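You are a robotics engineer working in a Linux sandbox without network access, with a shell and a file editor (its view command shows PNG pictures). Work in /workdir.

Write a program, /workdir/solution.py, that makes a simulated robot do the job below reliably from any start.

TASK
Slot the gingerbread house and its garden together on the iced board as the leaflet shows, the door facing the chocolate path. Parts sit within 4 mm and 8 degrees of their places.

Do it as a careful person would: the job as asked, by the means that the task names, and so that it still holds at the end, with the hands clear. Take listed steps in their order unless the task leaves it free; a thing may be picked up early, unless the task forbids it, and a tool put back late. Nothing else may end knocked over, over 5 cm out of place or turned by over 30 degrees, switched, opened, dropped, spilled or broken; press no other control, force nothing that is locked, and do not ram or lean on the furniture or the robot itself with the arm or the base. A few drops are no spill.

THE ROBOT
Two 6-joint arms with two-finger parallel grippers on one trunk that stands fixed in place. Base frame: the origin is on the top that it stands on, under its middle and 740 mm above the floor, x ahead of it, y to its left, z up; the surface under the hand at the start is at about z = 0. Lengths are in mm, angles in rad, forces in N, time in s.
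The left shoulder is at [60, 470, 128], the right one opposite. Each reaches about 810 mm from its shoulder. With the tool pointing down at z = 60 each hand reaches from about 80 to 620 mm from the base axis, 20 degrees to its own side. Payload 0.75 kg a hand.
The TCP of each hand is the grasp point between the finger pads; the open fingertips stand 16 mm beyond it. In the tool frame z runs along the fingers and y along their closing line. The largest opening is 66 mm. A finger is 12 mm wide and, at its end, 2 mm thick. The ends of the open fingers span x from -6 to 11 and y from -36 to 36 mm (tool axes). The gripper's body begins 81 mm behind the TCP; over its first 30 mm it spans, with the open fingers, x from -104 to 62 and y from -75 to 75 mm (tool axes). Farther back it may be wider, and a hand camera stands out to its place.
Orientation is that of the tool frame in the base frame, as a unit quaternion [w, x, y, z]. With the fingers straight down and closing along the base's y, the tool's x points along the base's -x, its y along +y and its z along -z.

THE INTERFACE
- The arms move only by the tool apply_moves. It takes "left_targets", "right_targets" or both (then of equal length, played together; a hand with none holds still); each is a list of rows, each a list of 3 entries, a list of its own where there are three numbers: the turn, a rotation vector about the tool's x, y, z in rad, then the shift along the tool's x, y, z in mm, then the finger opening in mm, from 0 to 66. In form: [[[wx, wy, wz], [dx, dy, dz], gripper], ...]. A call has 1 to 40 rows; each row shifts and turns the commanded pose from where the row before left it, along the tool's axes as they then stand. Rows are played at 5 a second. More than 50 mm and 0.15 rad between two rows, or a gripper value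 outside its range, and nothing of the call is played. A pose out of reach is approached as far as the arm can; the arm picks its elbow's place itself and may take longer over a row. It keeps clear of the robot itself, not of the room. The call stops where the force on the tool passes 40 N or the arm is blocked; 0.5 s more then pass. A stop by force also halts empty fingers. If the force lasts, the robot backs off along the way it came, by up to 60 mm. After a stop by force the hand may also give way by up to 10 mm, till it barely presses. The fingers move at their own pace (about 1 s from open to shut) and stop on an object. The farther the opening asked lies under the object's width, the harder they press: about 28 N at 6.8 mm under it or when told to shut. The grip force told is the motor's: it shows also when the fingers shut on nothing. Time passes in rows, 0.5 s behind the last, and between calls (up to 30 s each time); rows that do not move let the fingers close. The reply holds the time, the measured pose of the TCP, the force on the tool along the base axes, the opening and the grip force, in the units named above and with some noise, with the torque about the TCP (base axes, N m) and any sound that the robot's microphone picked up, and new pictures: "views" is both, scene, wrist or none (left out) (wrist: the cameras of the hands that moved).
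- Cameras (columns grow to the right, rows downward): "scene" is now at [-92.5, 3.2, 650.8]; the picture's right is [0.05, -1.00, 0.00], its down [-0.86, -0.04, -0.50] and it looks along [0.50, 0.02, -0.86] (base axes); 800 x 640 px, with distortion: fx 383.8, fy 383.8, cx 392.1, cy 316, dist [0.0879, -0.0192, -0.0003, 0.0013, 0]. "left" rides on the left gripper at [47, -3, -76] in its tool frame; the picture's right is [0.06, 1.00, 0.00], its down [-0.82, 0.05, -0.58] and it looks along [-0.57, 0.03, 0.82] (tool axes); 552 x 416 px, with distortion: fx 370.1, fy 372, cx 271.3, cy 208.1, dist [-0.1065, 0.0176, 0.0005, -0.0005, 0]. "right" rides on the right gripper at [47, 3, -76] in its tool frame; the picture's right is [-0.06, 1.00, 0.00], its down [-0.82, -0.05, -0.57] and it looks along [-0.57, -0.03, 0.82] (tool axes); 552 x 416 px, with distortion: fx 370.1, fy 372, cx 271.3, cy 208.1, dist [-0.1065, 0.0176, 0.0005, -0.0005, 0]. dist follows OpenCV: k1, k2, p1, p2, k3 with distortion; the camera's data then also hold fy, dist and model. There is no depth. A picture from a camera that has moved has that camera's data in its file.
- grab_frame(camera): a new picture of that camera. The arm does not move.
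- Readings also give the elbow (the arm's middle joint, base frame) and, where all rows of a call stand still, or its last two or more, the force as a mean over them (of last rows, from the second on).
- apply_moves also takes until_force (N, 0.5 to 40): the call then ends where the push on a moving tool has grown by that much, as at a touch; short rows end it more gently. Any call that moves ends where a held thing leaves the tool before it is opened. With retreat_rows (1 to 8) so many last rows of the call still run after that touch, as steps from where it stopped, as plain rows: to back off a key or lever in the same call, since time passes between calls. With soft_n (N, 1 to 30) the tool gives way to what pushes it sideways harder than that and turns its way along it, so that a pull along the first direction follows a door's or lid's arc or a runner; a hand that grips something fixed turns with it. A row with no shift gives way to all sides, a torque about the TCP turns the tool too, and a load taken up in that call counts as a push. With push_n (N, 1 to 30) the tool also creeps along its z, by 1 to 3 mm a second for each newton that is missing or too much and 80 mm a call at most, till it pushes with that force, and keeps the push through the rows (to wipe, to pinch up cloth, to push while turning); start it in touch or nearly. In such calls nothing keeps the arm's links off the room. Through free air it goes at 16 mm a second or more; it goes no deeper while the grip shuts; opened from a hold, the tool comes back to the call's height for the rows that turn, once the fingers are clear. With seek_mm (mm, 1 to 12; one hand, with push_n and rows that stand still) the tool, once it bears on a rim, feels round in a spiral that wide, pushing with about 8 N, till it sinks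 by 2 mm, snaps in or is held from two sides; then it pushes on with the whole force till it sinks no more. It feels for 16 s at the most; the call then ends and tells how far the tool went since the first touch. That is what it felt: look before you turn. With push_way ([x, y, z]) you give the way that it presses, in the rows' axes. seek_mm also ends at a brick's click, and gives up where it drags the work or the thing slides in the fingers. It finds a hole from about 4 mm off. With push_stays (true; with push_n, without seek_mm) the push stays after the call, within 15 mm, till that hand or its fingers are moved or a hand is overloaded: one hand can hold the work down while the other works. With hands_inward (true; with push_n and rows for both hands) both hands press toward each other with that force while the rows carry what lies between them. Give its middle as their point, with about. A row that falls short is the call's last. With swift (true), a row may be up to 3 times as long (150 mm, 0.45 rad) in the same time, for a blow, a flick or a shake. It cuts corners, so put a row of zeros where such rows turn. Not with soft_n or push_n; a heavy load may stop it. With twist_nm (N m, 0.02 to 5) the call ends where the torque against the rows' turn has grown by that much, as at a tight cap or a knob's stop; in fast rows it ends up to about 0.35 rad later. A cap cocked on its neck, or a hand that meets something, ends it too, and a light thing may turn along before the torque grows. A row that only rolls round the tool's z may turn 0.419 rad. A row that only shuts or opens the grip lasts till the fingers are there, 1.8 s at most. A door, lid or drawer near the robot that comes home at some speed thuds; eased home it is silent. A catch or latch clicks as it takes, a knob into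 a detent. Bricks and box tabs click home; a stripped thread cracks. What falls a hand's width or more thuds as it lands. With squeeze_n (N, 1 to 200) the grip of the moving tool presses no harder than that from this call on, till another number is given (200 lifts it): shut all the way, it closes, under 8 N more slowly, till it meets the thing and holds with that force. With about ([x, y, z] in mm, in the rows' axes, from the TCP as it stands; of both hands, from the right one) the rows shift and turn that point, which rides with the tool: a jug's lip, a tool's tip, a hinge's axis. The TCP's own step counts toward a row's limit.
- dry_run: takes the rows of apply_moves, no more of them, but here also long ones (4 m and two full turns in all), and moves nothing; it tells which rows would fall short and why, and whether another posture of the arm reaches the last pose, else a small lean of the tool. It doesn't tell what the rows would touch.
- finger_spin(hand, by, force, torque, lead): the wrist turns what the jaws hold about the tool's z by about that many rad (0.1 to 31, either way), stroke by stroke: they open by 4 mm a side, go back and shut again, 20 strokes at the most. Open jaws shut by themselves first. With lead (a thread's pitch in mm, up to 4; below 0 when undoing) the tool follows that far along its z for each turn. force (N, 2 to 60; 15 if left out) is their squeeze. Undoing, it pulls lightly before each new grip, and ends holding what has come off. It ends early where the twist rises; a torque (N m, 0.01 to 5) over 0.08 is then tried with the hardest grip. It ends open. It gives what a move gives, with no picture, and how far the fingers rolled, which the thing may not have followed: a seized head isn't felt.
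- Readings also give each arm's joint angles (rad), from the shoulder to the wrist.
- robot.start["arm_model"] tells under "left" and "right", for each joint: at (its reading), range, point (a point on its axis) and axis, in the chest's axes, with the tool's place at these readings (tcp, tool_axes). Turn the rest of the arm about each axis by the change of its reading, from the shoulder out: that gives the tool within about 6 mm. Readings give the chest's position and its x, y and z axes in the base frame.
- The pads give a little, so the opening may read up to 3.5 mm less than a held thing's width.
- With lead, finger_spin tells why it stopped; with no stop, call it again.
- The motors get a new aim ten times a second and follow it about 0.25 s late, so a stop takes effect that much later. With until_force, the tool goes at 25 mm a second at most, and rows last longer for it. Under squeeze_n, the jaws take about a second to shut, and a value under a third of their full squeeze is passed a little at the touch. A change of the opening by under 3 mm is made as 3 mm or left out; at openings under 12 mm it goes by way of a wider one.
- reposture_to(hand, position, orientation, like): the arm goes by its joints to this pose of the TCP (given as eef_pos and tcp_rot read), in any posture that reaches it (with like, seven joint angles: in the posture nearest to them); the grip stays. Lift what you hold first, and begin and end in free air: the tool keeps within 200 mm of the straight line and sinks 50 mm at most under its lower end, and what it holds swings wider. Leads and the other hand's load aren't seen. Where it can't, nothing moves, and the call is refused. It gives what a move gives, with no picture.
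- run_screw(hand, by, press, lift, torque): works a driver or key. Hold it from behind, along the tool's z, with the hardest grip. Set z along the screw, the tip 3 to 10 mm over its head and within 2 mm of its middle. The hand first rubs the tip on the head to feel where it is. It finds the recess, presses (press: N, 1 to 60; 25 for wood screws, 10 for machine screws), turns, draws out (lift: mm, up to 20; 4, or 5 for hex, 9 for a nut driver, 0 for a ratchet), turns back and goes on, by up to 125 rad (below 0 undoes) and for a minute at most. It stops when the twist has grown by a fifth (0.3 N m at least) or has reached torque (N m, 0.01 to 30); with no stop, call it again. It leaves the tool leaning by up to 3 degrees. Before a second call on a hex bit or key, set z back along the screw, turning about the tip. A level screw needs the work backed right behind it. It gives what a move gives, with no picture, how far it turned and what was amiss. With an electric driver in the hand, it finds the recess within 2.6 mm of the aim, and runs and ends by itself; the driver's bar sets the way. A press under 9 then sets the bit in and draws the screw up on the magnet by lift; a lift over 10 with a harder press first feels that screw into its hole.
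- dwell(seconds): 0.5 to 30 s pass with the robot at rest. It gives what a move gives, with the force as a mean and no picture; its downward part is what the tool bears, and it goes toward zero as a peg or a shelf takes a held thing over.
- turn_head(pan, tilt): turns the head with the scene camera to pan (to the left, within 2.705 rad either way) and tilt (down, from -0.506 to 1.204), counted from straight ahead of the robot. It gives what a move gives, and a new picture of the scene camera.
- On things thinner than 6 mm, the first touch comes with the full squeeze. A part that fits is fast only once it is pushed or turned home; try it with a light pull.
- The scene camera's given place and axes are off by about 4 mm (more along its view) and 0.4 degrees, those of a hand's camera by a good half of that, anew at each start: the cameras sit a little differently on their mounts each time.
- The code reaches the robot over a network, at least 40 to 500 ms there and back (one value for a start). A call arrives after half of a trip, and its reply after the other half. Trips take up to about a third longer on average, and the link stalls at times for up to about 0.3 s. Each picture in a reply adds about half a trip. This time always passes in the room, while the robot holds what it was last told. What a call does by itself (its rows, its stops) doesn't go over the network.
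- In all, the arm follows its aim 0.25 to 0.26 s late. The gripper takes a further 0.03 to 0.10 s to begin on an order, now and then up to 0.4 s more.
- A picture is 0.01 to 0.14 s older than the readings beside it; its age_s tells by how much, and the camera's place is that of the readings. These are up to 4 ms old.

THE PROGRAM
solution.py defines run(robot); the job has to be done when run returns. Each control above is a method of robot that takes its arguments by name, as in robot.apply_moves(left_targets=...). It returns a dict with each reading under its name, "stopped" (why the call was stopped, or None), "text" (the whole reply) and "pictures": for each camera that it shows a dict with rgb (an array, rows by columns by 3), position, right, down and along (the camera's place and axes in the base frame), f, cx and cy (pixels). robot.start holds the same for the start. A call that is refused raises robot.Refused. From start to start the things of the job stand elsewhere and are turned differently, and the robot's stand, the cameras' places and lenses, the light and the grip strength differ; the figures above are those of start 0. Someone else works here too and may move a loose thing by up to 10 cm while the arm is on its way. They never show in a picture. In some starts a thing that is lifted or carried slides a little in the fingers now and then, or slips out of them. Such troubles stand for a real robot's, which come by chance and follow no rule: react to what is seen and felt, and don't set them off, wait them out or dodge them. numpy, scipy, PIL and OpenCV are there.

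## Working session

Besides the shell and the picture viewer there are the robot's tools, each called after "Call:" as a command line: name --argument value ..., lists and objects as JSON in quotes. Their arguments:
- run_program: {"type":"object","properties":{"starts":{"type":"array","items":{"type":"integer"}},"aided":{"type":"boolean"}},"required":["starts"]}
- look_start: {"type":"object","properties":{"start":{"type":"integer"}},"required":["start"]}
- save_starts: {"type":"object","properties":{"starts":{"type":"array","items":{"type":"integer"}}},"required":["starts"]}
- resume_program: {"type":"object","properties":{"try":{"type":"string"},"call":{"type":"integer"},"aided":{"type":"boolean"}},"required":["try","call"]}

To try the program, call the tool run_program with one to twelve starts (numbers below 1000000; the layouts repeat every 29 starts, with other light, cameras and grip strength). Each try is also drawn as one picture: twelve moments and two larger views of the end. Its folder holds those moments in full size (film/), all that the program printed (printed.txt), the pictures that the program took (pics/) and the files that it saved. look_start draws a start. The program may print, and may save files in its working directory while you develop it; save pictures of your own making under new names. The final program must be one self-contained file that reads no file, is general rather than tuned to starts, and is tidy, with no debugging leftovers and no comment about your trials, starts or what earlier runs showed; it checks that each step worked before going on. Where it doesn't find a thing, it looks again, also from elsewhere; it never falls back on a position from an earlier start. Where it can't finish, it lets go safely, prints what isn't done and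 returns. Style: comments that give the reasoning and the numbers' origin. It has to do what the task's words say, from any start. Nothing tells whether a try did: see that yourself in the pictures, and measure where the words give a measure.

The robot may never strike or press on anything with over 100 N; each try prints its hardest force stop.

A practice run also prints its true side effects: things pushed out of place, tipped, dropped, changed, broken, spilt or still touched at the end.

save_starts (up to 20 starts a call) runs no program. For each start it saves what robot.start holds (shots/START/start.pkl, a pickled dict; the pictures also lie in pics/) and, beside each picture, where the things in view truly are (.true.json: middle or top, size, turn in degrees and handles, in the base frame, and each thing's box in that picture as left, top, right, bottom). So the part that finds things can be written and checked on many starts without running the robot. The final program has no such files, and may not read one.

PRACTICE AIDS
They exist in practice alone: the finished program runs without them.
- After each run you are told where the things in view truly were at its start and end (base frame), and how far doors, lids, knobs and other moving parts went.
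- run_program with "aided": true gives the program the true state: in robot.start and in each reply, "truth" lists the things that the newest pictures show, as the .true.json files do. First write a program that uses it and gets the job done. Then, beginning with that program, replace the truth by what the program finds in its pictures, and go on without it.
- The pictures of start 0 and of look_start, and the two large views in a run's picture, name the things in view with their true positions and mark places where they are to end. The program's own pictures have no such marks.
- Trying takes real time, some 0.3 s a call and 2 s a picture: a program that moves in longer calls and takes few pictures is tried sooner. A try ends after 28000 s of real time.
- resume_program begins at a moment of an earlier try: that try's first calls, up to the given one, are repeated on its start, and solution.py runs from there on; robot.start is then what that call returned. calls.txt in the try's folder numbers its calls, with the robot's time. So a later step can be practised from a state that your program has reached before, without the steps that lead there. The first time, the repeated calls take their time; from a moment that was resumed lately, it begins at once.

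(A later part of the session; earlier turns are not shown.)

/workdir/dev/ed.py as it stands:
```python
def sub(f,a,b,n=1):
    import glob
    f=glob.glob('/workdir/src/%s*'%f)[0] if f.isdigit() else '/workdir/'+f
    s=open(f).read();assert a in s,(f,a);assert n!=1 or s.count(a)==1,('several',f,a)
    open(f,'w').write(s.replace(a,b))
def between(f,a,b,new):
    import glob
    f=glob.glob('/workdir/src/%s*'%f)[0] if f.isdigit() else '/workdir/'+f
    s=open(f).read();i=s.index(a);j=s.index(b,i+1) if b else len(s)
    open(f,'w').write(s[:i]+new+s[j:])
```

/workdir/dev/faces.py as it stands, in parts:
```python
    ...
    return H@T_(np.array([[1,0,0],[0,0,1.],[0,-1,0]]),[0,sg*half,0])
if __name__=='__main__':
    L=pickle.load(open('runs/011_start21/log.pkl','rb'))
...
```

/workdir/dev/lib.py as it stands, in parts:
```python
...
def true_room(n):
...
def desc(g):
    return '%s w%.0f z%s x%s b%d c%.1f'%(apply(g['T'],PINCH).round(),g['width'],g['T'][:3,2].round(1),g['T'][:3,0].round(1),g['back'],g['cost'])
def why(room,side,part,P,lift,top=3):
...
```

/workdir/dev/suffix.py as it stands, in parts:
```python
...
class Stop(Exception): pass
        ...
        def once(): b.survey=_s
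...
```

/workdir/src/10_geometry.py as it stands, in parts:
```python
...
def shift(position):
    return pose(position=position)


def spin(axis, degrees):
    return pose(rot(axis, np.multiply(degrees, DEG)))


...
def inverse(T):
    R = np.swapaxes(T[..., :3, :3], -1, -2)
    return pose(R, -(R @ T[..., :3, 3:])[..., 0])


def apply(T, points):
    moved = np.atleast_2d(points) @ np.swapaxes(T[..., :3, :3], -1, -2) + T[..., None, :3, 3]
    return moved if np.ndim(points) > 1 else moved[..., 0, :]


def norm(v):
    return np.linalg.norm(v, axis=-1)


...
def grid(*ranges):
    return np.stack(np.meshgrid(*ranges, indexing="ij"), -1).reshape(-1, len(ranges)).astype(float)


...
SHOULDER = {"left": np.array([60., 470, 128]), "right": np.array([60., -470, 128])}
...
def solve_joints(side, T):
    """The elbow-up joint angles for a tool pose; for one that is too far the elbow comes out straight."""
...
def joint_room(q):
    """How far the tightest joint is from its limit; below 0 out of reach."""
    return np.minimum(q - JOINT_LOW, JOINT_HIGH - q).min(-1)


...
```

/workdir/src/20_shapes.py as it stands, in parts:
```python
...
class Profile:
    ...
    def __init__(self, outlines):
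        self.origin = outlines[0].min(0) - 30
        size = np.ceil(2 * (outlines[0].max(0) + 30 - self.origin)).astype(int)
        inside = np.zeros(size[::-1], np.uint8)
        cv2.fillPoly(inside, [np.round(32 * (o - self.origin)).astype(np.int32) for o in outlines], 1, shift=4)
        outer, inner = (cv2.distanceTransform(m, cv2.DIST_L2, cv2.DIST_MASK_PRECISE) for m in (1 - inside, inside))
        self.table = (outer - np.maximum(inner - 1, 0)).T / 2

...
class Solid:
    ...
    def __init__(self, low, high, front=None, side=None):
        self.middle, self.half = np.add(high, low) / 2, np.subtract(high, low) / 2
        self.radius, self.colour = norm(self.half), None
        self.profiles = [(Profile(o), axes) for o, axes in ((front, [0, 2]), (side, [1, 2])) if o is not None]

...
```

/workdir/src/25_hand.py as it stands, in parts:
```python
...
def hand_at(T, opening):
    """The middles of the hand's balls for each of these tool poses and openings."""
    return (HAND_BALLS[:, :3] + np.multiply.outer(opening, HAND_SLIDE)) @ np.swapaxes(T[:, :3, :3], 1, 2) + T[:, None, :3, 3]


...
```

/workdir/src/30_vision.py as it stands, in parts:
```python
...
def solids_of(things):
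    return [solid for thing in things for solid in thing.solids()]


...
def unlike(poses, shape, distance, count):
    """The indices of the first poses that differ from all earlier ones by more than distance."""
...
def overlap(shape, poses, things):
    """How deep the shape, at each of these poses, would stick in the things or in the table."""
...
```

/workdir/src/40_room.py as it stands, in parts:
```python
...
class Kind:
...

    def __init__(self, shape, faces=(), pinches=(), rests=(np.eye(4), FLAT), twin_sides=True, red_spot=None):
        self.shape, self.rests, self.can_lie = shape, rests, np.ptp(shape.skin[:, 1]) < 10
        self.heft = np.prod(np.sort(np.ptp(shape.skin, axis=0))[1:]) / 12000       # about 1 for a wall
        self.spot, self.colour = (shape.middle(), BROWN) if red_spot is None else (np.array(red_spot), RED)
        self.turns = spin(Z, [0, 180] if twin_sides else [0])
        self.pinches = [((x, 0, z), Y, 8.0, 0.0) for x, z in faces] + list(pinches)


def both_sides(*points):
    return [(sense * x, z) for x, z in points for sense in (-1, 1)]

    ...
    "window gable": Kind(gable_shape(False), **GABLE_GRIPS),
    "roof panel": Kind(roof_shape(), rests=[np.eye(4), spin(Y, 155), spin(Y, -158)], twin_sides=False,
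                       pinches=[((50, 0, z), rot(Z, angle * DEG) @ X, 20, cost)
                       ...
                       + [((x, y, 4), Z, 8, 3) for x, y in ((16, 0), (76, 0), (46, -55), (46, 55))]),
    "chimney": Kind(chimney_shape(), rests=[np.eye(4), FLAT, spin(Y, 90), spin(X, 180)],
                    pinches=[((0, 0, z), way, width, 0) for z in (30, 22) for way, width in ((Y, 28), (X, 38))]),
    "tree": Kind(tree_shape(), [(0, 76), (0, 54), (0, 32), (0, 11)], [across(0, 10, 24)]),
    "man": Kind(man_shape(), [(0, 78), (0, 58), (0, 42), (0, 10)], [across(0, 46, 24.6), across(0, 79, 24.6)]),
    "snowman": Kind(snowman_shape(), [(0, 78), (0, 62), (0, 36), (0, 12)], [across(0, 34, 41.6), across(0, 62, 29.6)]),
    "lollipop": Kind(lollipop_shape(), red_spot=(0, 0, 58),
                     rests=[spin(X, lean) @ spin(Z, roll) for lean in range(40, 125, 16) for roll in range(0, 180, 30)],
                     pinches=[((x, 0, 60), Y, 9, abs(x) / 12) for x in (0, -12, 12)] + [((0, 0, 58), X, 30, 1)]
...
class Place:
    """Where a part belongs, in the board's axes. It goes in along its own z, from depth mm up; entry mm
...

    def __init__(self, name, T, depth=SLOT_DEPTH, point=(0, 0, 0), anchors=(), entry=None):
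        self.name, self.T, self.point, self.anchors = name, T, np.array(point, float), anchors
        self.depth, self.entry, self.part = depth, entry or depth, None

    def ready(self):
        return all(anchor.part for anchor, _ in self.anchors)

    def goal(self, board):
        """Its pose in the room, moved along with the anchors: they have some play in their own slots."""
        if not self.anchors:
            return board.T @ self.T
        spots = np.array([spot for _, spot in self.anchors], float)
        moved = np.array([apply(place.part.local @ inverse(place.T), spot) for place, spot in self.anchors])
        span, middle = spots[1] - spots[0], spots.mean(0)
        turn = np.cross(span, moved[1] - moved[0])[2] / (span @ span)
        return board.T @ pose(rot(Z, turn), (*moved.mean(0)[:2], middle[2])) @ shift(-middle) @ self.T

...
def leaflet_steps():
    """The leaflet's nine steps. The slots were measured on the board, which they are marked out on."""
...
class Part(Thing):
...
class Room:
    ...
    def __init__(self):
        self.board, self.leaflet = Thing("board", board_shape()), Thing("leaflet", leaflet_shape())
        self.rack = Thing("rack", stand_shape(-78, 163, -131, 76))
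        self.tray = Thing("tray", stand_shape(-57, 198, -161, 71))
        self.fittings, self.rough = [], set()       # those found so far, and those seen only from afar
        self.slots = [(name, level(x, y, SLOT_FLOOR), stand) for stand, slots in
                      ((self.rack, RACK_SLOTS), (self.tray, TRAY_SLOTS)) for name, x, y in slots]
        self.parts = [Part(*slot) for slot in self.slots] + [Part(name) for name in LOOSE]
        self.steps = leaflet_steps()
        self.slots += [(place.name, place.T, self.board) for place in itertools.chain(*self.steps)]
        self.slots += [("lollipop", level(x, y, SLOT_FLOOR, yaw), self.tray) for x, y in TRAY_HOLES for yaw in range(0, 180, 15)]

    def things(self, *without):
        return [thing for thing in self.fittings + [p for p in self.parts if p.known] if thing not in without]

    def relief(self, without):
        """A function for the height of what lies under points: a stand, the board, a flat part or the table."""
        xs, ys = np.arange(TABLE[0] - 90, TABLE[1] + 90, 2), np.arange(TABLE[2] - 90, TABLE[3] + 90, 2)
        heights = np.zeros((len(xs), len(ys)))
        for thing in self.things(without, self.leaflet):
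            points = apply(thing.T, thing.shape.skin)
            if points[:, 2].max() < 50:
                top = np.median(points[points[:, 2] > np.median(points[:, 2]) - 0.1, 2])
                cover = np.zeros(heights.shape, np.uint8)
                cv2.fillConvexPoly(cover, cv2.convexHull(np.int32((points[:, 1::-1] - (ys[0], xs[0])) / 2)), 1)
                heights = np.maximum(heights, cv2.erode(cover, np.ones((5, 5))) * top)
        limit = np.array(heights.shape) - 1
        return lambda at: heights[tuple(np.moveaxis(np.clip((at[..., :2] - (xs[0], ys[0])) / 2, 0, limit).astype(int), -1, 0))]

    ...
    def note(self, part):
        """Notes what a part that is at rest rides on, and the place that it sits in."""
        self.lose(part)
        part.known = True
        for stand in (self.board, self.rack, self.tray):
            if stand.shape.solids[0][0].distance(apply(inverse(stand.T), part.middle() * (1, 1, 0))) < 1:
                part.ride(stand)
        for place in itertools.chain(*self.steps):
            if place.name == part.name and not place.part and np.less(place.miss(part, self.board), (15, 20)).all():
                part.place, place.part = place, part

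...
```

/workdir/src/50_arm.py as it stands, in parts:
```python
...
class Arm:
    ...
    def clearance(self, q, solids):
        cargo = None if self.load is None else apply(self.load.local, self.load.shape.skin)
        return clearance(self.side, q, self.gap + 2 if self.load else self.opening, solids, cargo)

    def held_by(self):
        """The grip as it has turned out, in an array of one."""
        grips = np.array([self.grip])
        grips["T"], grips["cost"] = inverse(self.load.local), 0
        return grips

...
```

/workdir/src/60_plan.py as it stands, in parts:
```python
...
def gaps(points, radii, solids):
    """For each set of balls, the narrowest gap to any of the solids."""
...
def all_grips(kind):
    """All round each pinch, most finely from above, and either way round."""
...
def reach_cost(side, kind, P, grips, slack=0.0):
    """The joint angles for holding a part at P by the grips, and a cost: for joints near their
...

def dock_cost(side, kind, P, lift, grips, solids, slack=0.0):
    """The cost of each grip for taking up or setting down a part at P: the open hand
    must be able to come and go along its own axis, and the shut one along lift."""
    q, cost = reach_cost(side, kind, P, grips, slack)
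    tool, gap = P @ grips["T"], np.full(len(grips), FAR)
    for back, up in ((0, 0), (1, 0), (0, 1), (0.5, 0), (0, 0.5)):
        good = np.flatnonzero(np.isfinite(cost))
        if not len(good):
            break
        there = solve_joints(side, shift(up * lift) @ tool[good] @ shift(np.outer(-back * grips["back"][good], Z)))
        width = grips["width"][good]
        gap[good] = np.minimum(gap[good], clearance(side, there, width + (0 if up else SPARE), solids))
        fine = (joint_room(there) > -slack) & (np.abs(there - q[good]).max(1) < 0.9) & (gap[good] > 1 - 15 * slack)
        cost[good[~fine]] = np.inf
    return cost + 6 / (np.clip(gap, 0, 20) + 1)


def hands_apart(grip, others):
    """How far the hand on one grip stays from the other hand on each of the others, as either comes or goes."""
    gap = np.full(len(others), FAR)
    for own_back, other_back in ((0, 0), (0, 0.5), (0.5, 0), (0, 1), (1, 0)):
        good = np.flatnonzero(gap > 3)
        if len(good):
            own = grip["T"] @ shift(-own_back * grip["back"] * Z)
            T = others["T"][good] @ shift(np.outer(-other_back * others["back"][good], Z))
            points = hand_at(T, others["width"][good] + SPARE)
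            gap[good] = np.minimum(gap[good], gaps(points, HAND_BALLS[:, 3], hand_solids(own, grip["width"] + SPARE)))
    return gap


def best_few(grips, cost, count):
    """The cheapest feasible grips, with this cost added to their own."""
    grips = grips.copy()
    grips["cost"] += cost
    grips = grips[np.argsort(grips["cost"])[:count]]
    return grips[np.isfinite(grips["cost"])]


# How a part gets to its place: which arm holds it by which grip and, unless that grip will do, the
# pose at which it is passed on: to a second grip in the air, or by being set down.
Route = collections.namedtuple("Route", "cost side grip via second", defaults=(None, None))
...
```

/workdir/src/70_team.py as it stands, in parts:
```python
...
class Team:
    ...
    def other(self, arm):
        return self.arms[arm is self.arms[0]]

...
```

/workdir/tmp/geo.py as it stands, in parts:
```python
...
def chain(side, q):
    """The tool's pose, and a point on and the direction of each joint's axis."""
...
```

View /workdir/tmp/m.png

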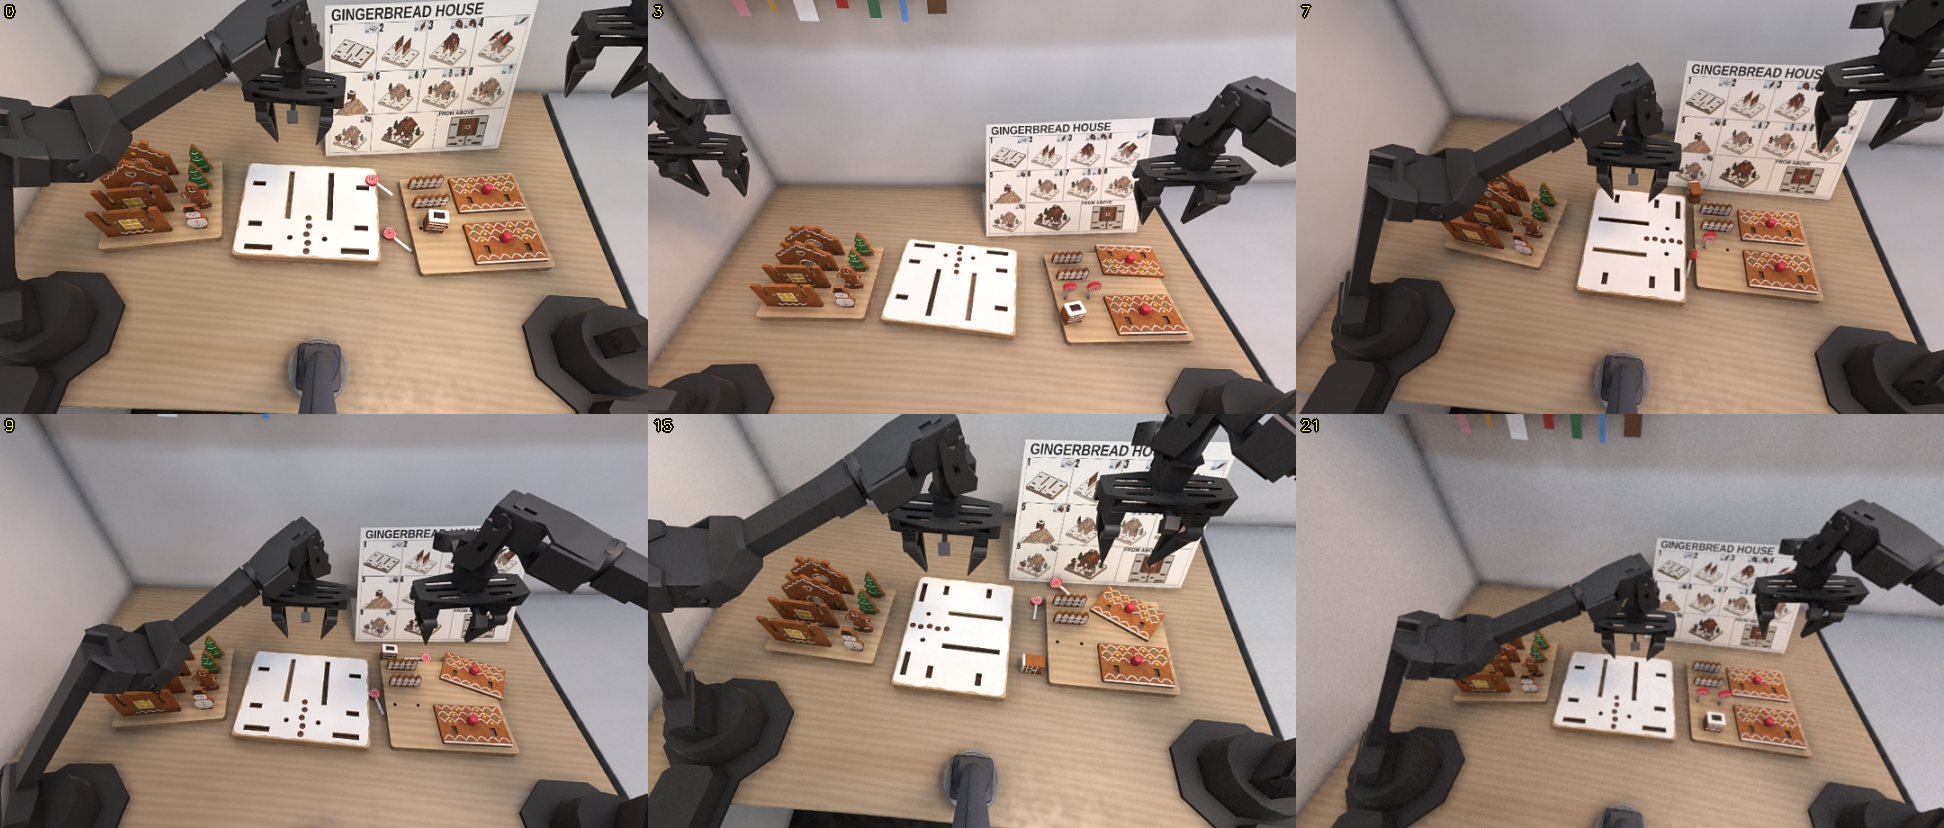

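```bash
cd /workdir && cp -r src tmp/src_handover && cat > tmp/e.py <<'E'
from ed import *
between('60','def dock_cost(',None,'''def dock_cost(side, kind, P, lift, grips, solids, slack=0.0):
    """The cost of each grip for taking up or setting down a part at P: the open hand
    must be able to come and go along its own axis, and the shut one along lift."""
    q, cost = reach_cost(side, kind, P, grips, slack)
    tool, gap = shift(3 * kind.lies(P) * Z) @ P @ grips["T"], np.full(len(grips), FAR)     # fingertips may touch the ground
    for back, up in ((0, 0), (1, 0), (0, 1), (0.5, 0), (0, 0.5)):
        good = np.flatnonzero(np.isfinite(cost))
        if not len(good):
            break
        there = solve_joints(side, shift(up * lift) @ tool[good] @ shift(np.outer(-back * grips["back"][good], Z)))
        width = grips["width"][good]
        gap[good] = np.minimum(gap[good], clearance(side, there, width + (0 if up else SPARE), solids))
        fine = (joint_room(there) > -slack) & (np.abs(there - q[good]).max(1) < 0.9) & (gap[good] > 1 - 15 * slack)
        cost[good[~fine]] = np.inf
    return cost + 6 / (np.clip(gap, 0, 20) + 1)


# --------------------------------------------------------------------------- choosing routes
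# Biscuit does not bear the squeeze of two hands at once. So where no single grip takes a part
# to its place, it stops over in a free slot of the board or on the table and is taken anew.

HOVER = 18.0        # how far over its first touch a part is held to be looked at
STOPOVER = 3.0      # what that costs: as much as a very tight grip
Route = collections.namedtuple("Route", "cost side grip target")        # the whole cost, and the first leg
NO_ROUTE = Route(np.inf, None, None, None)


def lift_of(part):
    """The straight move that frees a part from where it rests."""
    return 28 * Z if part.place is None else (part.place.depth + HOVER) * part.T[:3, 2]


def place_costs(side, kind, goal, place, grips, solids, slack=0.0):
    """For each way round that the part can sit, the cost of each grip there."""
    return np.array([dock_cost(side, kind, goal @ turn, (place.depth + HOVER) * place.up(goal), grips, solids, slack)
                     for turn in kind.turns])


def table_stops(room, part, solids, firsts, lasts):
    """A few places on open table that are in reach of the first grips, of the last ones, or of both."""
    kind, middle = part.kind, part.shape.middle()
    spots = grid(np.arange(100, 560, 30), np.arange(-360, 361, 30), [0])
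    free = gaps(spots[:, None] + 20 * Z, norm(part.shape.skin - middle).max(), solids + FURNITURE[1:] + SHOULDER_ZONES)
    frames = (shift(spots[free > 5])[:, None] @ spin(Z, np.arange(0, 360, 30))).reshape(-1, 4, 4)
    cramped = np.repeat(20 / free[free > 5], 12)

    def hope(rest, side, grips):
        grips = grips[gaps(hand_at(rest @ grips["T"], grips["width"]), HAND_BALLS[:, 3], FURNITURE[:1]) > -1]
        grips = grips[np.argsort(grips["cost"])[:8]]
        return (reach_cost(side, kind, frames[:, None] @ rest, grips)[1] + grips["cost"]).min(1, initial=99)

    rests = (np.array(kind.stable)[:, None] @ kind.turns @ shift(-middle)).reshape(-1, 4, 4)
    rests[:, 2, 3] -= apply(rests, part.shape.skin)[..., 2].min(1)
    first, last = (np.concatenate([np.min([hope(rest, *option) for option in end.items()], 0) + cramped for rest in rests])
                   for end in (firsts, lasts))
    poses, chosen = (frames @ rests[:, None]).reshape(-1, 4, 4), set()
    for cost, count in ((first + last, 6), (first, 3), (last, 3)):
        order = np.argsort(cost)[:min(300, (cost < 99).sum())]
        chosen.update(order[unlike(poses[order], part.shape, 45, count)])
    return [Place(part.name, inverse(room.board.T) @ poses[k], 4, middle, on_table=True) for k in chosen]


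def find_route(room, part, place, aside=False):
    """The cheapest Route to the place; with aside, the cheapest that first puts the part on the table.
    A grip that has the part already is judged more leniently, so that a little play does not overturn the plan."""
    kind, solids, holder = part.kind, solids_of(room.things(part)), part.holder()
    grips = all_grips(kind)

    def docking(target, more=[]):
        goal = target.goal(room.board)
        return np.array([place_costs(side, kind, goal, target, grips, solids + more).min(0) for side in SHOULDER])

    def first_leg(target, dock, onward):
        if holder:
            cost = place_costs(holder.side, kind, target.goal(room.board), target, holder.held_by(), solids, 0.06).min()
            return Route(cost + onward, holder.side, holder.grip, target)
        arm, index = np.unravel_index((leaving + dock).argmin(), dock.shape)
        return Route((leaving + dock).min() + onward, list(SHOULDER)[arm], grips[index], target)

    def feasible(costs):
        options = {side: grips.copy() for side in SHOULDER}
        for side, cost in zip(SHOULDER, costs):
            options[side]["cost"] = cost
        return {side: option[np.isfinite(option["cost"])] for side, option in options.items()}

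    if holder:
        routes, firsts = [first_leg(place, None, 0)], {holder.side: holder.held_by()}
        if np.isfinite(routes[0].cost) and not aside:
            return routes[0]
    arriving = docking(place, solids_of(room.forerunners(place)) if aside else [])
    if not holder:
        leaving = np.array([dock_cost(side, kind, part.T, lift_of(part), grips, solids) for side in SHOULDER]) + grips["cost"]
        routes, firsts = [first_leg(place, arriving, 0)], feasible(leaving)
        if routes[0].cost < 8 and not aside or np.isinf(leaving).all():
            return min(NO_ROUTE, routes[0], key=lambda route: route.cost)
    stops = room.free_slots(part)
    if part.name in LOOSE or kind.lies(part.T):
        stops += table_stops(room, part, solids, firsts, feasible(arriving + grips["cost"]))
    docks = np.reshape([docking(stop) for stop in stops], (-1, *arriving.shape))
    onward = STOPOVER + (docks + arriving + grips["cost"]).min((1, 2))
    for _ in range(2):
        legs = (docks[:, None] + docks + grips["cost"]).min((2, 3))
        onward = np.minimum(onward, STOPOVER + (legs + onward).min(1, initial=np.inf))
    routes = routes * (not aside) + [first_leg(stop, dock, min(cost, 50) if aside else cost)
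                                     for stop, dock, cost in zip(stops, docks, onward) if stop.on_table or not aside]
    return min(NO_ROUTE, *routes, NO_ROUTE, key=lambda route: route.cost)
''')
sub('40','''    def __init__(self, shape, faces=(), pinches=(), rests=(np.eye(4), FLAT), twin_sides=True, red_spot=None):
        self.shape, self.rests, self.can_lie = shape, rests, np.ptp(shape.skin[:, 1]) < 10
''','''    def __init__(self, shape, faces=(), pinches=(), rests=(np.eye(4), FLAT), stable=(FLAT,), twin_sides=True, red_spot=None):
        self.shape, self.rests, self.stable = shape, rests, stable      # it is set down in the stable ones only
        self.can_lie, self.foot = np.ptp(shape.skin[:, 1]) < 10, np.ptp(shape.skin[shape.skin[:, 2] < 10, 0])
''')
sub('40','''for x, z in faces] + list(pinches)
''','''for x, z in faces] + list(pinches)

    def lies(self, T):
        return self.can_lie and abs(T[2, 2]) < 0.7
''')
sub('40','''spin(Y, -158)], twin_sides=False,''','''spin(Y, -158)], stable=[np.eye(4)], twin_sides=False,''')
sub('40','''spin(Y, 90), spin(X, 180)],
''','''spin(Y, 90), spin(X, 180)],
                    stable=[np.eye(4), FLAT, spin(Y, 90)],
''')
sub('40','''anchors=(), entry=None):
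        self.name, self.T, self.point, self.anchors = name, T, np.array(point, float), anchors
        self.depth, self.entry, self.part = depth, entry or depth, None
''','''anchors=(), entry=None, on_table=False):
        self.name, self.T, self.point, self.anchors = name, T, np.array(point, float), anchors
        self.depth, self.entry, self.on_table, self.part = depth, entry or depth, on_table, None

    def up(self, goal):
        return Z if self.on_table else goal[:3, 2]
''')
sub('40','''        self.steps = leaflet_steps()
        self.slots += [(place.name, place.T, self.board) for place in itertools.chain(*self.steps)]
''','''        self.steps = leaflet_steps()
        self.places = list(itertools.chain(*self.steps))
        self.slots += [(place.name, place.T, self.board) for place in self.places]
''')
sub('40','''        for place in itertools.chain(*self.steps):
            if place.name''','''        for place in self.places:
            if place.name''')
sub('40','''    def relief(self''','''    def put_in_order(self):
        """Within a step the place farther from the tray goes first, so that the nearer one can serve as a stopover."""
        self.places = [place for step in self.steps
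                       for place in sorted(step, key=lambda place: -(self.board.T @ place.T)[:2, 3].sum())]

    def forerunners(self, place):
        """The parts that will be built in before this place's turn."""
        return [Part(other.name, self.board.T @ other.T) for other in self.places[:self.places.index(place)]]

    def free_slots(self, part):
        """Where the part can stand in the garden for a while; a round hole takes it at any turn."""
        stops = []
        for place in self.places:
            slack = KINDS[place.name].foot - part.kind.foot
            if place.name == part.name == "lollipop":
                stops += list(place.T @ spin(Z, np.arange(0, 180, 30)))
            elif not place.anchors and part.kind.can_lie and part.kind.foot > 20 and -1 < slack < 30:
                stops += [place.T @ shift(along * X) for along in {0, -round(slack / 2), round(slack / 2)}]
        stops = np.reshape(stops, (-1, 4, 4))
        stops = stops[overlap(part.shape, shift(SLOT_DEPTH * Z) @ self.board.T @ stops, self.things(part, self.board)) < -3]
        return [Place(part.name, T) for T in stops]

    def in_the_way(self, part):
        """Whether a loose part lies on the board or so near that the garden would hem it in."""
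        standing = part.T[2, 2] > 0.9 and part.parent is self.tray
        return not standing and gaps(apply(part.T, part.shape.skin)[None], 0, self.board.solids())[0] < 30

    def relief(self''')
E
./py tmp/e.py; cat > dev/f1.py <<'E'
from lib import *
def do(room,place,parts,aside=False):
    s=''
    for leg in range(4):
        t=time.time()
        rs=[(find_route(room,p,place,aside),p) for p in parts()]
        r,p=min(rs,key=lambda x:x[0].cost)
        if r is NO_ROUTE:
            s+='??';p=[p for p in parts() if not p.place][0];break
        s+='%s%.0f%s'%(r.side[0].upper(),r.cost,'' if r.target is place else 't' if r.target.on_table else 's')
        if V: print('   ',p.name,r.side,'%.1f'%r.cost,desc(r.grip),(room.board.T@r.target.T)[:3,3],'%.1fs'%(time.time()-t))
        p.T=room.board.T@r.target.T;room.note(p)
        if aside or r.target is place: return s
    if not aside: p.T=room.board.T@place.T;room.note(p)
    return s
V='v' in sys.argv
if __name__=='__main__':
  for n in [int(a) for a in sys.argv[1:] if a!='v']:
    room=true_room(n);out=[];t=time.time();room.put_in_order()
    for p in room.parts[10:]: room.note(p)
    for p in room.parts[10:]:
        if room.in_the_way(p): out.append('[%s:%s]'%(p.name[:3],do(room,[q for q in room.places if q.name==p.name][0],lambda:[p],True)))
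    for k,place in enumerate(room.places):
        out.append(place.name[:3]+':'+do(room,place,lambda:[p for p in room.parts if p.name==place.name and p.place not in room.places[:k]]))
    print(n,' '.join(out),'%.0fs'%(time.time()-t),flush=True)
E
./py dev/f1.py v 0; grep -n "OTHER" src/*.py
```

```text
    lollipop right 11.8 [ 0.  5. 33.] w6 z[-0.  -1.  -0.3] x[ 0.   0.3 -1. ] b18 c1.4 [ 68.39 108.25   3.25] 12.1s
    lollipop right 11.5 [ 0.  4. 33.] w6 z[-0. -1.  0.] x[-0. -0. -1.] b18 c1.4 [  81.75 -211.61    3.25] 10.2s
    wall left 1.4 [ 0.  0. 74.] w8 z[-0.3  0.  -1. ] x[-1.   0.   0.3] b42 c0.4 [360.  80.  14.] 1.0s
    wall left 1.7 [ 0.  0. 74.] w8 z[-0.  0. -1.] x[-1.  0.  0.] b36 c0.4 [360. -10.  14.] 0.3s
    window gable left 1.3 [ 0.  0. 98.] w8 z[ 0.4 -0.  -0.9] x[-0.9  0.  -0.4] b36 c0.4 [400.  35.  26.] 0.9s
    door gable left 1.3 [ 0.  0. 98.] w8 z[-0.4  0.  -0.9] x[ 0.9 -0.  -0.4] b36 c0.4 [320.  35.  26.] 0.9s
    roof panel right 1.7 [50.  0. 17.] w20 z[ 0.  0. -1.] x[-0. -1. -0.] b30 c0.3 [360.    34.19 142.41] 0.4s
    chimney right 1.5 [ 0.  0. 30.] w38 z[ 0.   0.7 -0.7] x[-0.  -0.7 -0.7] b42 c0.4 [360.   35.  142.6] 0.9s
    tree left 1.3 [ 0.  0. 76.] w8 z[-0.4  0.  -0.9] x[-0.9  0.   0.4] b36 c0.4 [385. 151.  14.] 0.9s
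    tree left 5.6 [ 0.  0. 76.] w8 z[ 0.4 -0.  -0.9] x[-0.9  0.  -0.4] b36 c0.4 [225. -77.  14.] 2.5s
    tree right 1.3 [ 0.  0. 76.] w8 z[-0.4  0.  -0.9] x[ 0.9 -0.  -0.4] b36 c0.4 [385. -81.  14.] 0.4s
    man left 1.2 [ 0.  0. 78.] w8 z[-0.  0. -1.] x[-1.  0.  0.] b36 c0.4 [280. 147.  14.] 0.8s
    snowman left 1.6 [ 0.  0. 78.] w8 z[ 0.3 -0.  -1. ] x[-1.   0.  -0.3] b36 c0.4 [280. -77.  14.] 1.1s
    lollipop left 4.4 [ 0.  6. 33.] w6 z[-0.  -0.7 -0.7] x[-0.  -0.7  0.7] b30 c1.5 [250.  71.  14.] 1.6s
    lollipop left 9.0 [ 0. -6. 33.] w6 z[ 0.   0.9 -0.5] x[ 0.  -0.5 -0.9] b24 c1.4 [250.  -1.  14.] 8.8s
    lollipop right 2.3 [ 0.  0. 60.] w9 z[ 0.5 -0.  -0.9] x[-0.9  0.  -0.5] b36 c0.4 [250.  -1.  14.] 1.1s
    fence right 6.3 [ 0.  0. 33.] w8 z[-0.  0. -1.] x[-1.  0.  0.] b36 c0.4 [225. -63.  14.] 2.2s
    fence left 1.8 [ 0.  0. 33.] w8 z[-0.  0. -1.] x[-1.  0.  0.] b36 c0.4 [225. 133.  14.] 1.0s
    fence right 1.5 [ 0.  0. 33.] w8 z[-0.  0. -1.] x[ 1. -0. -0.] b36 c0.4 [225. -63.  14.] 0.4s
0 [lol:R12t] [lol:R12t] wal:L1 wal:L2 win:L1 doo:L1 roo:?? roo:R2 chi:R2 tre:L1 tre:L6sR1 man:L1 sno:L2 lol:L4 lol:L9sR2 fen:R6sL2 fen:R1 50s
src/70_team.py:28:        self.arms += [Arm(robot, side, self.arms) for side in OTHER]
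```

```bash
cd /workdir && sed -i 's/for side in OTHER\]/for side in SHOULDER]/' src/70_team.py && cat > tmp/a.py <<'E'
from lib import *
room=true_room(0);room.put_in_order()
for p in room.parts[10:]: room.note(p)
for k,place in enumerate(room.places[:4]):
    p=[p for p in room.parts if p.name==place.name and not p.place][0];p.T=room.board.T@place.T;room.note(p)
place=room.places[4];print(place.goal(room.board))
_t=table_stops
def table_stops(room,part,solids,f,l):
    print({k:len(v) for k,v in f.items()},{k:len(v) for k,v in l.items()})
    r=_t(room,part,solids,f,l)
    for s in r: print((room.board.T@s.T)[:3,3],[np.isfinite(place_costs(side,part.kind,room.board.T@s.T,s,all_grips(part.kind),solids)).sum() for side in SHOULDER])
    return r
for p in room.parts[10:12]:
    print(find_route(room,p,place).cost)
    why(room,'right',p,place.goal(room.board),34*place.goal(room.board)[:3,2])
E
./py tmp/a.py
```

```text
[[ -0.    -1.    -0.   360.  ]
 [  0.81  -0.     0.59  35.81]
 [ -0.59   0.     0.81 142.41]
 [  0.     0.     0.     1.  ]]
7.1212481312020035
      right [16.  0.  4.] w8 z[ 1. -0.  0.] x[ 0.  1. -0.] b36 c3.4 gaps [ 4.7 19.9 23.5] window gable room [0.37 0.41 0.41] [0.9 0.5 1.5 1.  0.7 0.2]
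      right [50.  0. 20.] w20 z[ 1.  -0.  -0.3] x[-0.3  0.  -1. ] b30 c0.8 gaps [ 4.3 16.8 29.4] door gable room [0.46 0.54 0.39] [ 1.   0.7  0.8  0.4  1.  -0.7]
      right [50.  0. 20.] w20 z[ 0.4 -0.7 -0.5] x[ 0.2 -0.4  0.9] b30 c0.8 gaps [ 2.9 13.5 31.2] door gable room [0.27 0.32 0.04] [ 1.3  1.   0.4 -0.8  1.4 -2.7]
6.947353180533659
      right [16.  0.  4.] w8 z[ 1. -0.  0.] x[ 0.  1. -0.] b36 c3.4 gaps [ 4.7 19.9 23.5] window gable room [0.37 0.41 0.41] [0.9 0.5 1.5 1.  0.7 0.2]
      right [50.  0. 20.] w20 z[ 1.  -0.  -0.3] x[-0.3  0.  -1. ] b30 c0.8 gaps [ 4.3 16.8 29.4] door gable room [0.46 0.54 0.39] [ 1.   0.7  0.8  0.4  1.  -0.7]
      right [50.  0. 20.] w20 z[ 0.4 -0.7 -0.5] x[ 0.2 -0.4  0.9] b30 c0.8 gaps [ 2.9 13.5 31.2] door gable room [0.27 0.32 0.04] [ 1.3  1.   0.4 -0.8  1.4 -2.7]
```

```bash
cd /workdir && cat > tmp/e.py <<'E'
from ed import *
between('60','def table_stops(','def find_route(','''def flat_stops(room, part, firsts, lasts):
    """A few places on open table, or for a roof panel also on the board, that
    are in reach of the first grips, of the last ones, or of both."""
    kind, middle, board = part.kind, part.shape.middle(), room.board.solids()
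    solids = solids_of(room.things(part, room.board)) + FURNITURE[1:] + SHOULDER_ZONES
    spots = grid(np.arange(100, 560, 25), np.arange(-360, 361, 30), [0])
    if part.name == "roof panel":
        spots[(np.abs(apply(inverse(room.board.T), spots)[:, :2]) < (125, 95)).all(1), 2] = BOARD_TOP
    spots = spots[gaps(spots[:, None] + 20 * Z, 0, solids) > 25]
    frames = (shift(spots)[:, None] @ spin(Z, np.arange(0, 360, 30))).reshape(-1, 4, 4)
    rests = (np.array(kind.stable)[:, None] @ kind.turns @ shift(-middle)).reshape(-1, 4, 4)
    rests[:, 2, 3] -= apply(rests, part.shape.skin)[..., 2].min(1)

    def hope(rest, poses, side, grips):
        grips = grips[gaps(hand_at(rest @ grips["T"], grips["width"]), HAND_BALLS[:, 3], FURNITURE[:1]) > -1]
        grips = grips[np.argsort(grips["cost"])[:8]]
        return (reach_cost(side, kind, poses[:, None], grips)[1] + grips["cost"]).min(1, initial=99)

    poses, hopes = [], []
    for rest in rests:
        points = apply(frames @ rest, part.shape.skin[::1 + len(part.shape.skin) // 40])
        free = np.minimum(gaps(points, 0, solids), gaps(points, 0, board) + frames[:, 2, 3] * FAR)
        poses.append(frames[free > 10] @ rest)
        hopes.append([np.min([hope(rest, poses[-1], *option) for option in end.items()], 0) + 30 / free[free > 10]
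                      for end in (firsts, lasts)])
    poses, (first, last), chosen = np.concatenate(poses), np.hstack(hopes), set()
    for cost, count in ((first + last, 6), (first, 3), (last, 3)):
        order = np.argsort(cost)[:min(300, (cost < 99).sum())]
        chosen.update(order[unlike(poses[order], part.shape, 45, count)])
    return [Place(part.name, inverse(room.board.T) @ poses[k], 4, middle, flat=True) for k in chosen]


''')
sub('60','table_stops(room, part, solids, firsts,','flat_stops(room, part, firsts,')
sub('60','stop.on_table','stop.flat')
sub('40','on_table','flat',0)
sub('dev/f1.py','on_table','flat',0)
E
./py tmp/e.py; (./py dev/f1.py $(seq 0 2 28) > tmp/f1a.txt 2>&1 &) ; timeout 570 ./py dev/f1.py $(seq 1 2 27) > tmp/f1b.txt 2>&1; sort -n tmp/f1a.txt tmp/f1b.txt
```

```text
                                                            ~~^^^^^^^^^^^^^^^^^^^^^^^^^^^^^^^^^^^^^^^^^^^^^^^^^^^^^^^^^^^^^^^^^^^^
                            ^^^^^^^^^^^^^^^^
         ~~~~~~~~~~^^^^^^^^^^^^^^^^^^^^
    arriving = docking(place, solids_of(room.forerunners(place)) if aside else [])
    goal = target.goal(room.board)
    if room.in_the_way(p): out.append('[%s:%s]'%(p.name[:3],do(room,[q for q in room.places if q.name==p.name][0],lambda:[p],True)))
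    moved = np.array([apply(place.part.local @ inverse(place.T), spot) for place, spot in self.anchors])
    rs=[(find_route(room,p,place,aside),p) for p in parts()]
  File "/workdir/dev/f1.py", line 22, in <module>
  File "/workdir/dev/f1.py", line 6, in do
  File "/workdir/src/40_room.py", line 83, in goal
  File "/workdir/src/60_plan.py", line 237, in docking
  File "/workdir/src/60_plan.py", line 257, in find_route
0 [lol:R12t] [lol:R12t] wal:L1 wal:L2 win:L1 doo:L1 roo:R7tL2 roo:R2 chi:R2 tre:L1 tre:L6sR1 man:L1 sno:L2 lol:L4 lol:R10sR2 fen:R6sL2 fen:R1 67s
AttributeError: 'NoneType' object has no attribute 'local'
Traceback (most recent call last):
1 [lol:R11t] wal:L1 wal:L2 win:L1 doo:L1 roo:R7tL2 roo:R2 chi:R2 tre:L1 tre:L6sR1 man:L1 sno:L2 lol:R2 lol:L4 fen:R6sL2 fen:R2 37s
2 [lol:R12t] wal:L1 wal:L2 win:L1 doo:L1 roo:R7tL2 roo:R2 chi:R1 tre:L1 tre:L6sR1 man:L1 sno:L2 lol:L5 lol:R9sR2 fen:R6sL2 fen:R1 50s
3 wal:L1 wal:L2 doo:L1 win:L1 roo:R7tL2 roo:R2 chi:R2 tre:L1 tre:L2 sno:L1 man:?? lol:R10sL3 lol:R2 fen:?? fen:R2 37s
5 [lol:R11t] wal:L1 wal:L2 win:L1 doo:L1 roo:R7tL2 roo:R2 chi:R1 tre:L1 tre:L6sR1 man:L1 sno:L2 lol:L4 lol:R9sR2 fen:R6sL2 fen:R2 51s
```

```bash
cd /workdir && pkill -f f1.py; cat > tmp/e.py <<'E'
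from ed import *
sub('40','''        if not self.anchors:
            return board.T''','''        if not self.anchors or not self.ready():
            return board.T''')
sub('40','''rests=(np.eye(4), FLAT), stable=(FLAT,), twin_sides''','''rests=(np.eye(4), FLAT), stable=None, twin_sides''')
sub('40','''shape, rests, stable      # it''','''shape, rests, stable or rests       # it''')
sub('40','''red_spot=(0, 0, 58),
''','''red_spot=(0, 0, 58), stable=[FLAT],
''')
between('60','def find_route(',None,'''def find_route(room, part, place, aside=False):
    """The cheapest Route to the place; with aside, the cheapest that first lays the part on the table.
    A grip that has the part already is judged more leniently, so that a little play does not overturn the plan."""
    kind, solids, holder = part.kind, solids_of(room.things(part)), part.holder()
    grips = all_grips(kind)

    def docking(target, more=()):
        goal = target.goal(room.board)
        return np.array([place_costs(side, kind, goal, target, grips, solids + solids_of(more)).min(0) for side in SHOULDER])

    def first_leg(target, dock, onward):
        if holder:
            cost = place_costs(holder.side, kind, target.goal(room.board), target, holder.held_by(), solids, 0.06).min()
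            return Route(cost + onward, holder.side, holder.grip, target)
        arm, index = np.unravel_index((leaving + dock).argmin(), dock.shape)
        return Route((leaving + dock).min() + onward, list(SHOULDER)[arm], grips[index], target)

    def feasible(costs):
        options = {side: grips.copy() for side in SHOULDER}
        for side, cost in zip(SHOULDER, costs):
            options[side]["cost"] = cost
        return {side: option[np.isfinite(option["cost"])] for side, option in options.items()}

    arriving = docking(place, room.forerunners(place) if aside else ())
    if holder:
        firsts = {holder.side: holder.held_by()}
    else:
        leaving = np.array([dock_cost(side, kind, part.T, lift_of(part), grips, solids) for side in SHOULDER]) + grips["cost"]
        firsts = feasible(leaving)
    routes, stops, docks = [NO_ROUTE] + [first_leg(place, arriving, 0)] * (not aside), [], []
    # Stopovers are sought only while the best route costs more than any through them would.
    for flat, enough in ((False, 99 if holder else 6), (True, 99 if holder else 7 + 3 * (part.name not in LOOSE))):
        if min(route.cost for route in routes) < enough or not any(map(len, firsts.values())):
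            break
        stops += flat_stops(room, part, firsts, feasible(arriving + grips["cost"])) if flat else room.free_slots(part)
        docks += [docking(stop) for stop in stops[len(docks):]]
        if stops:
            # A biscuit that stands on its edge may topple, so that costs twice.
            fees = np.array([STOPOVER * (1 + (stop.flat and part.name not in LOOSE)) for stop in stops])
            legs = (np.array(docks)[:, None] + docks + grips["cost"]).min((2, 3))
            onward = fees + (docks + arriving + grips["cost"]).min((1, 2))
            for _ in range(2):
                onward = np.minimum(onward, fees + (legs + onward).min(1))
            routes += [first_leg(stop, dock, min(cost, 50) if aside else cost)
                       for stop, dock, cost in zip(stops, docks, onward) if stop.flat or not aside]
    return min(routes, key=lambda route: route.cost)
''')
E
./py tmp/e.py; (./py dev/f1.py $(seq 4 2 28) > tmp/f1a.txt 2>&1 &) ; timeout 575 ./py dev/f1.py 3 $(seq 7 2 27) > tmp/f1b.txt 2>&1; sort -n tmp/f1a.txt tmp/f1b.txt | sed 's/wal:L[12] //g;s/win:L[12] //;s/doo:L[12] //'
```

```text
3 roo:R7tL2 roo:R2 chi:R2 tre:L1 tre:L2 sno:L1 man:L9tR1 lol:R10sL3 lol:R2 fen:R9tL2 fen:R2 60s
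4 [lol:R12t] roo:R6 roo:R2 chi:R1 tre:L1 tre:L6sR1 man:L1 sno:L2 lol:R2 lol:R9sR2 fen:R6sL2 fen:R1 44s
6 [lol:R12t] roo:R7tL2 roo:R2 chi:R1 tre:L1 tre:L6sR1 man:L1 sno:L2 lol:R2 lol:R9sR2 fen:R6sL2 fen:R1 44s
7 [chi:R7t] [lol:??] roo:R2 roo:R2 chi:R2 tre:L2 tre:L1 sno:L6sR1 man:L1 lol:R2 lol:?? fen:R1 fen:R1 17s
8 roo:R2 roo:R2 chi:R1 tre:L1 tre:L1 sno:L2 man:L1 lol:R2 lol:R5 fen:R1 fen:R2 21s
9 [lol:??] roo:R7tL2 roo:R2 chi:R2 tre:L1 tre:L6sR1 man:L1 sno:L1 lol:R9sL2 lol:?? fen:R6sL2 fen:R1 40s
10 [lol:R13t] wal:L4 roo:R7tL2 roo:R3 chi:R2 tre:L1 tre:L6sR1 man:L1 sno:L2 lol:R2 lol:L9sR2 fen:L6 fen:R2 33s
11 [lol:??] roo:R4 roo:R2 chi:R2 tre:L1 tre:L6sR1 man:L1 sno:L2 lol:R9sL2 lol:?? fen:R6sL2 fen:R1 36s
12 [lol:R11t] roo:R7tL2 roo:R2 chi:R2 tre:L1 tre:L6sR1 man:L1 sno:L2 lol:R2 lol:R4 fen:R6sL2 fen:R1 35s
13 roo:R4 roo:R2 chi:R1 tre:L1 tre:L6sR1 man:L1 sno:L2 lol:R3 lol:R2 fen:R6sL2 fen:R1 21s
14 roo:R2 roo:R2 chi:R1 tre:L6sR2 tre:L1 man:L1 sno:L1 lol:R8sL2 lol:R2 fen:R9tL2 fen:R9tL2 64s
15 [chi:R7t] roo:R2 roo:R2 chi:R2 tre:?? tre:L1 man:L1 sno:L1 lol:R11tL4 lol:R13tL4 fen:R9tL2 fen:R9tL2 76s
16 [lol:L13t] wal:L4 roo:R7tL2 roo:R2 chi:R1 tre:L1 tre:L6sR1 man:L1 sno:L2 lol:L6 lol:R9sR2 fen:R6sL2 fen:R2 50s
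17 [lol:R10t] roo:R7tL2 roo:R2 chi:R2 tre:L1 tre:L6sR1 man:L1 sno:L2 lol:R2 lol:L5 fen:R6sL2 fen:R1 34s
18 roo:R2 roo:R3 chi:R1 tre:L1 tre:L1 sno:L1 man:L1 lol:R2 lol:R9sR2 fen:R1 fen:R2 28s
19 roo:R2 roo:R2 chi:R1 tre:L6sR2 tre:L1 man:L1 sno:L1 lol:R11tL4 lol:R12tL4 fen:R9tL2 fen:R9tL2 72s
20 [lol:R13t] [lol:R13t] wal:L4 roo:R4 roo:R2 chi:R1 tre:L1 tre:L6sR1 man:L1 sno:L2 lol:L6 lol:L11sR2 fen:R6sL2 fen:R2 54s
21 roo:R7tL2 roo:R2 chi:R2 tre:L1 tre:L6sR1 man:L1 sno:L1 lol:R3 lol:R2 fen:R6sL2 fen:R1 24s
22 roo:R4 roo:R2 chi:R1 tre:L1 tre:L6sR1 man:L1 sno:L2 lol:R9sL2 lol:R16tR9sR2 fen:L4 fen:R1 61s
23 roo:R4 roo:R2 chi:R1 tre:L1 tre:L6sR1 man:L1 sno:L2 lol:R3 lol:R2 fen:R6sL2 fen:R2 18s
25 roo:R3 roo:R2 chi:R2 tre:L1 tre:L2 sno:L1 man:L2 lol:R7sL2 lol:R11sR3 fen:L4 fen:R2 52s
27 [lol:??] roo:R2 roo:R2 chi:L2 tre:L1 tre:L1 sno:L2 man:L1 lol:R2 lol:?? fen:R1 fen:R2 10s
```

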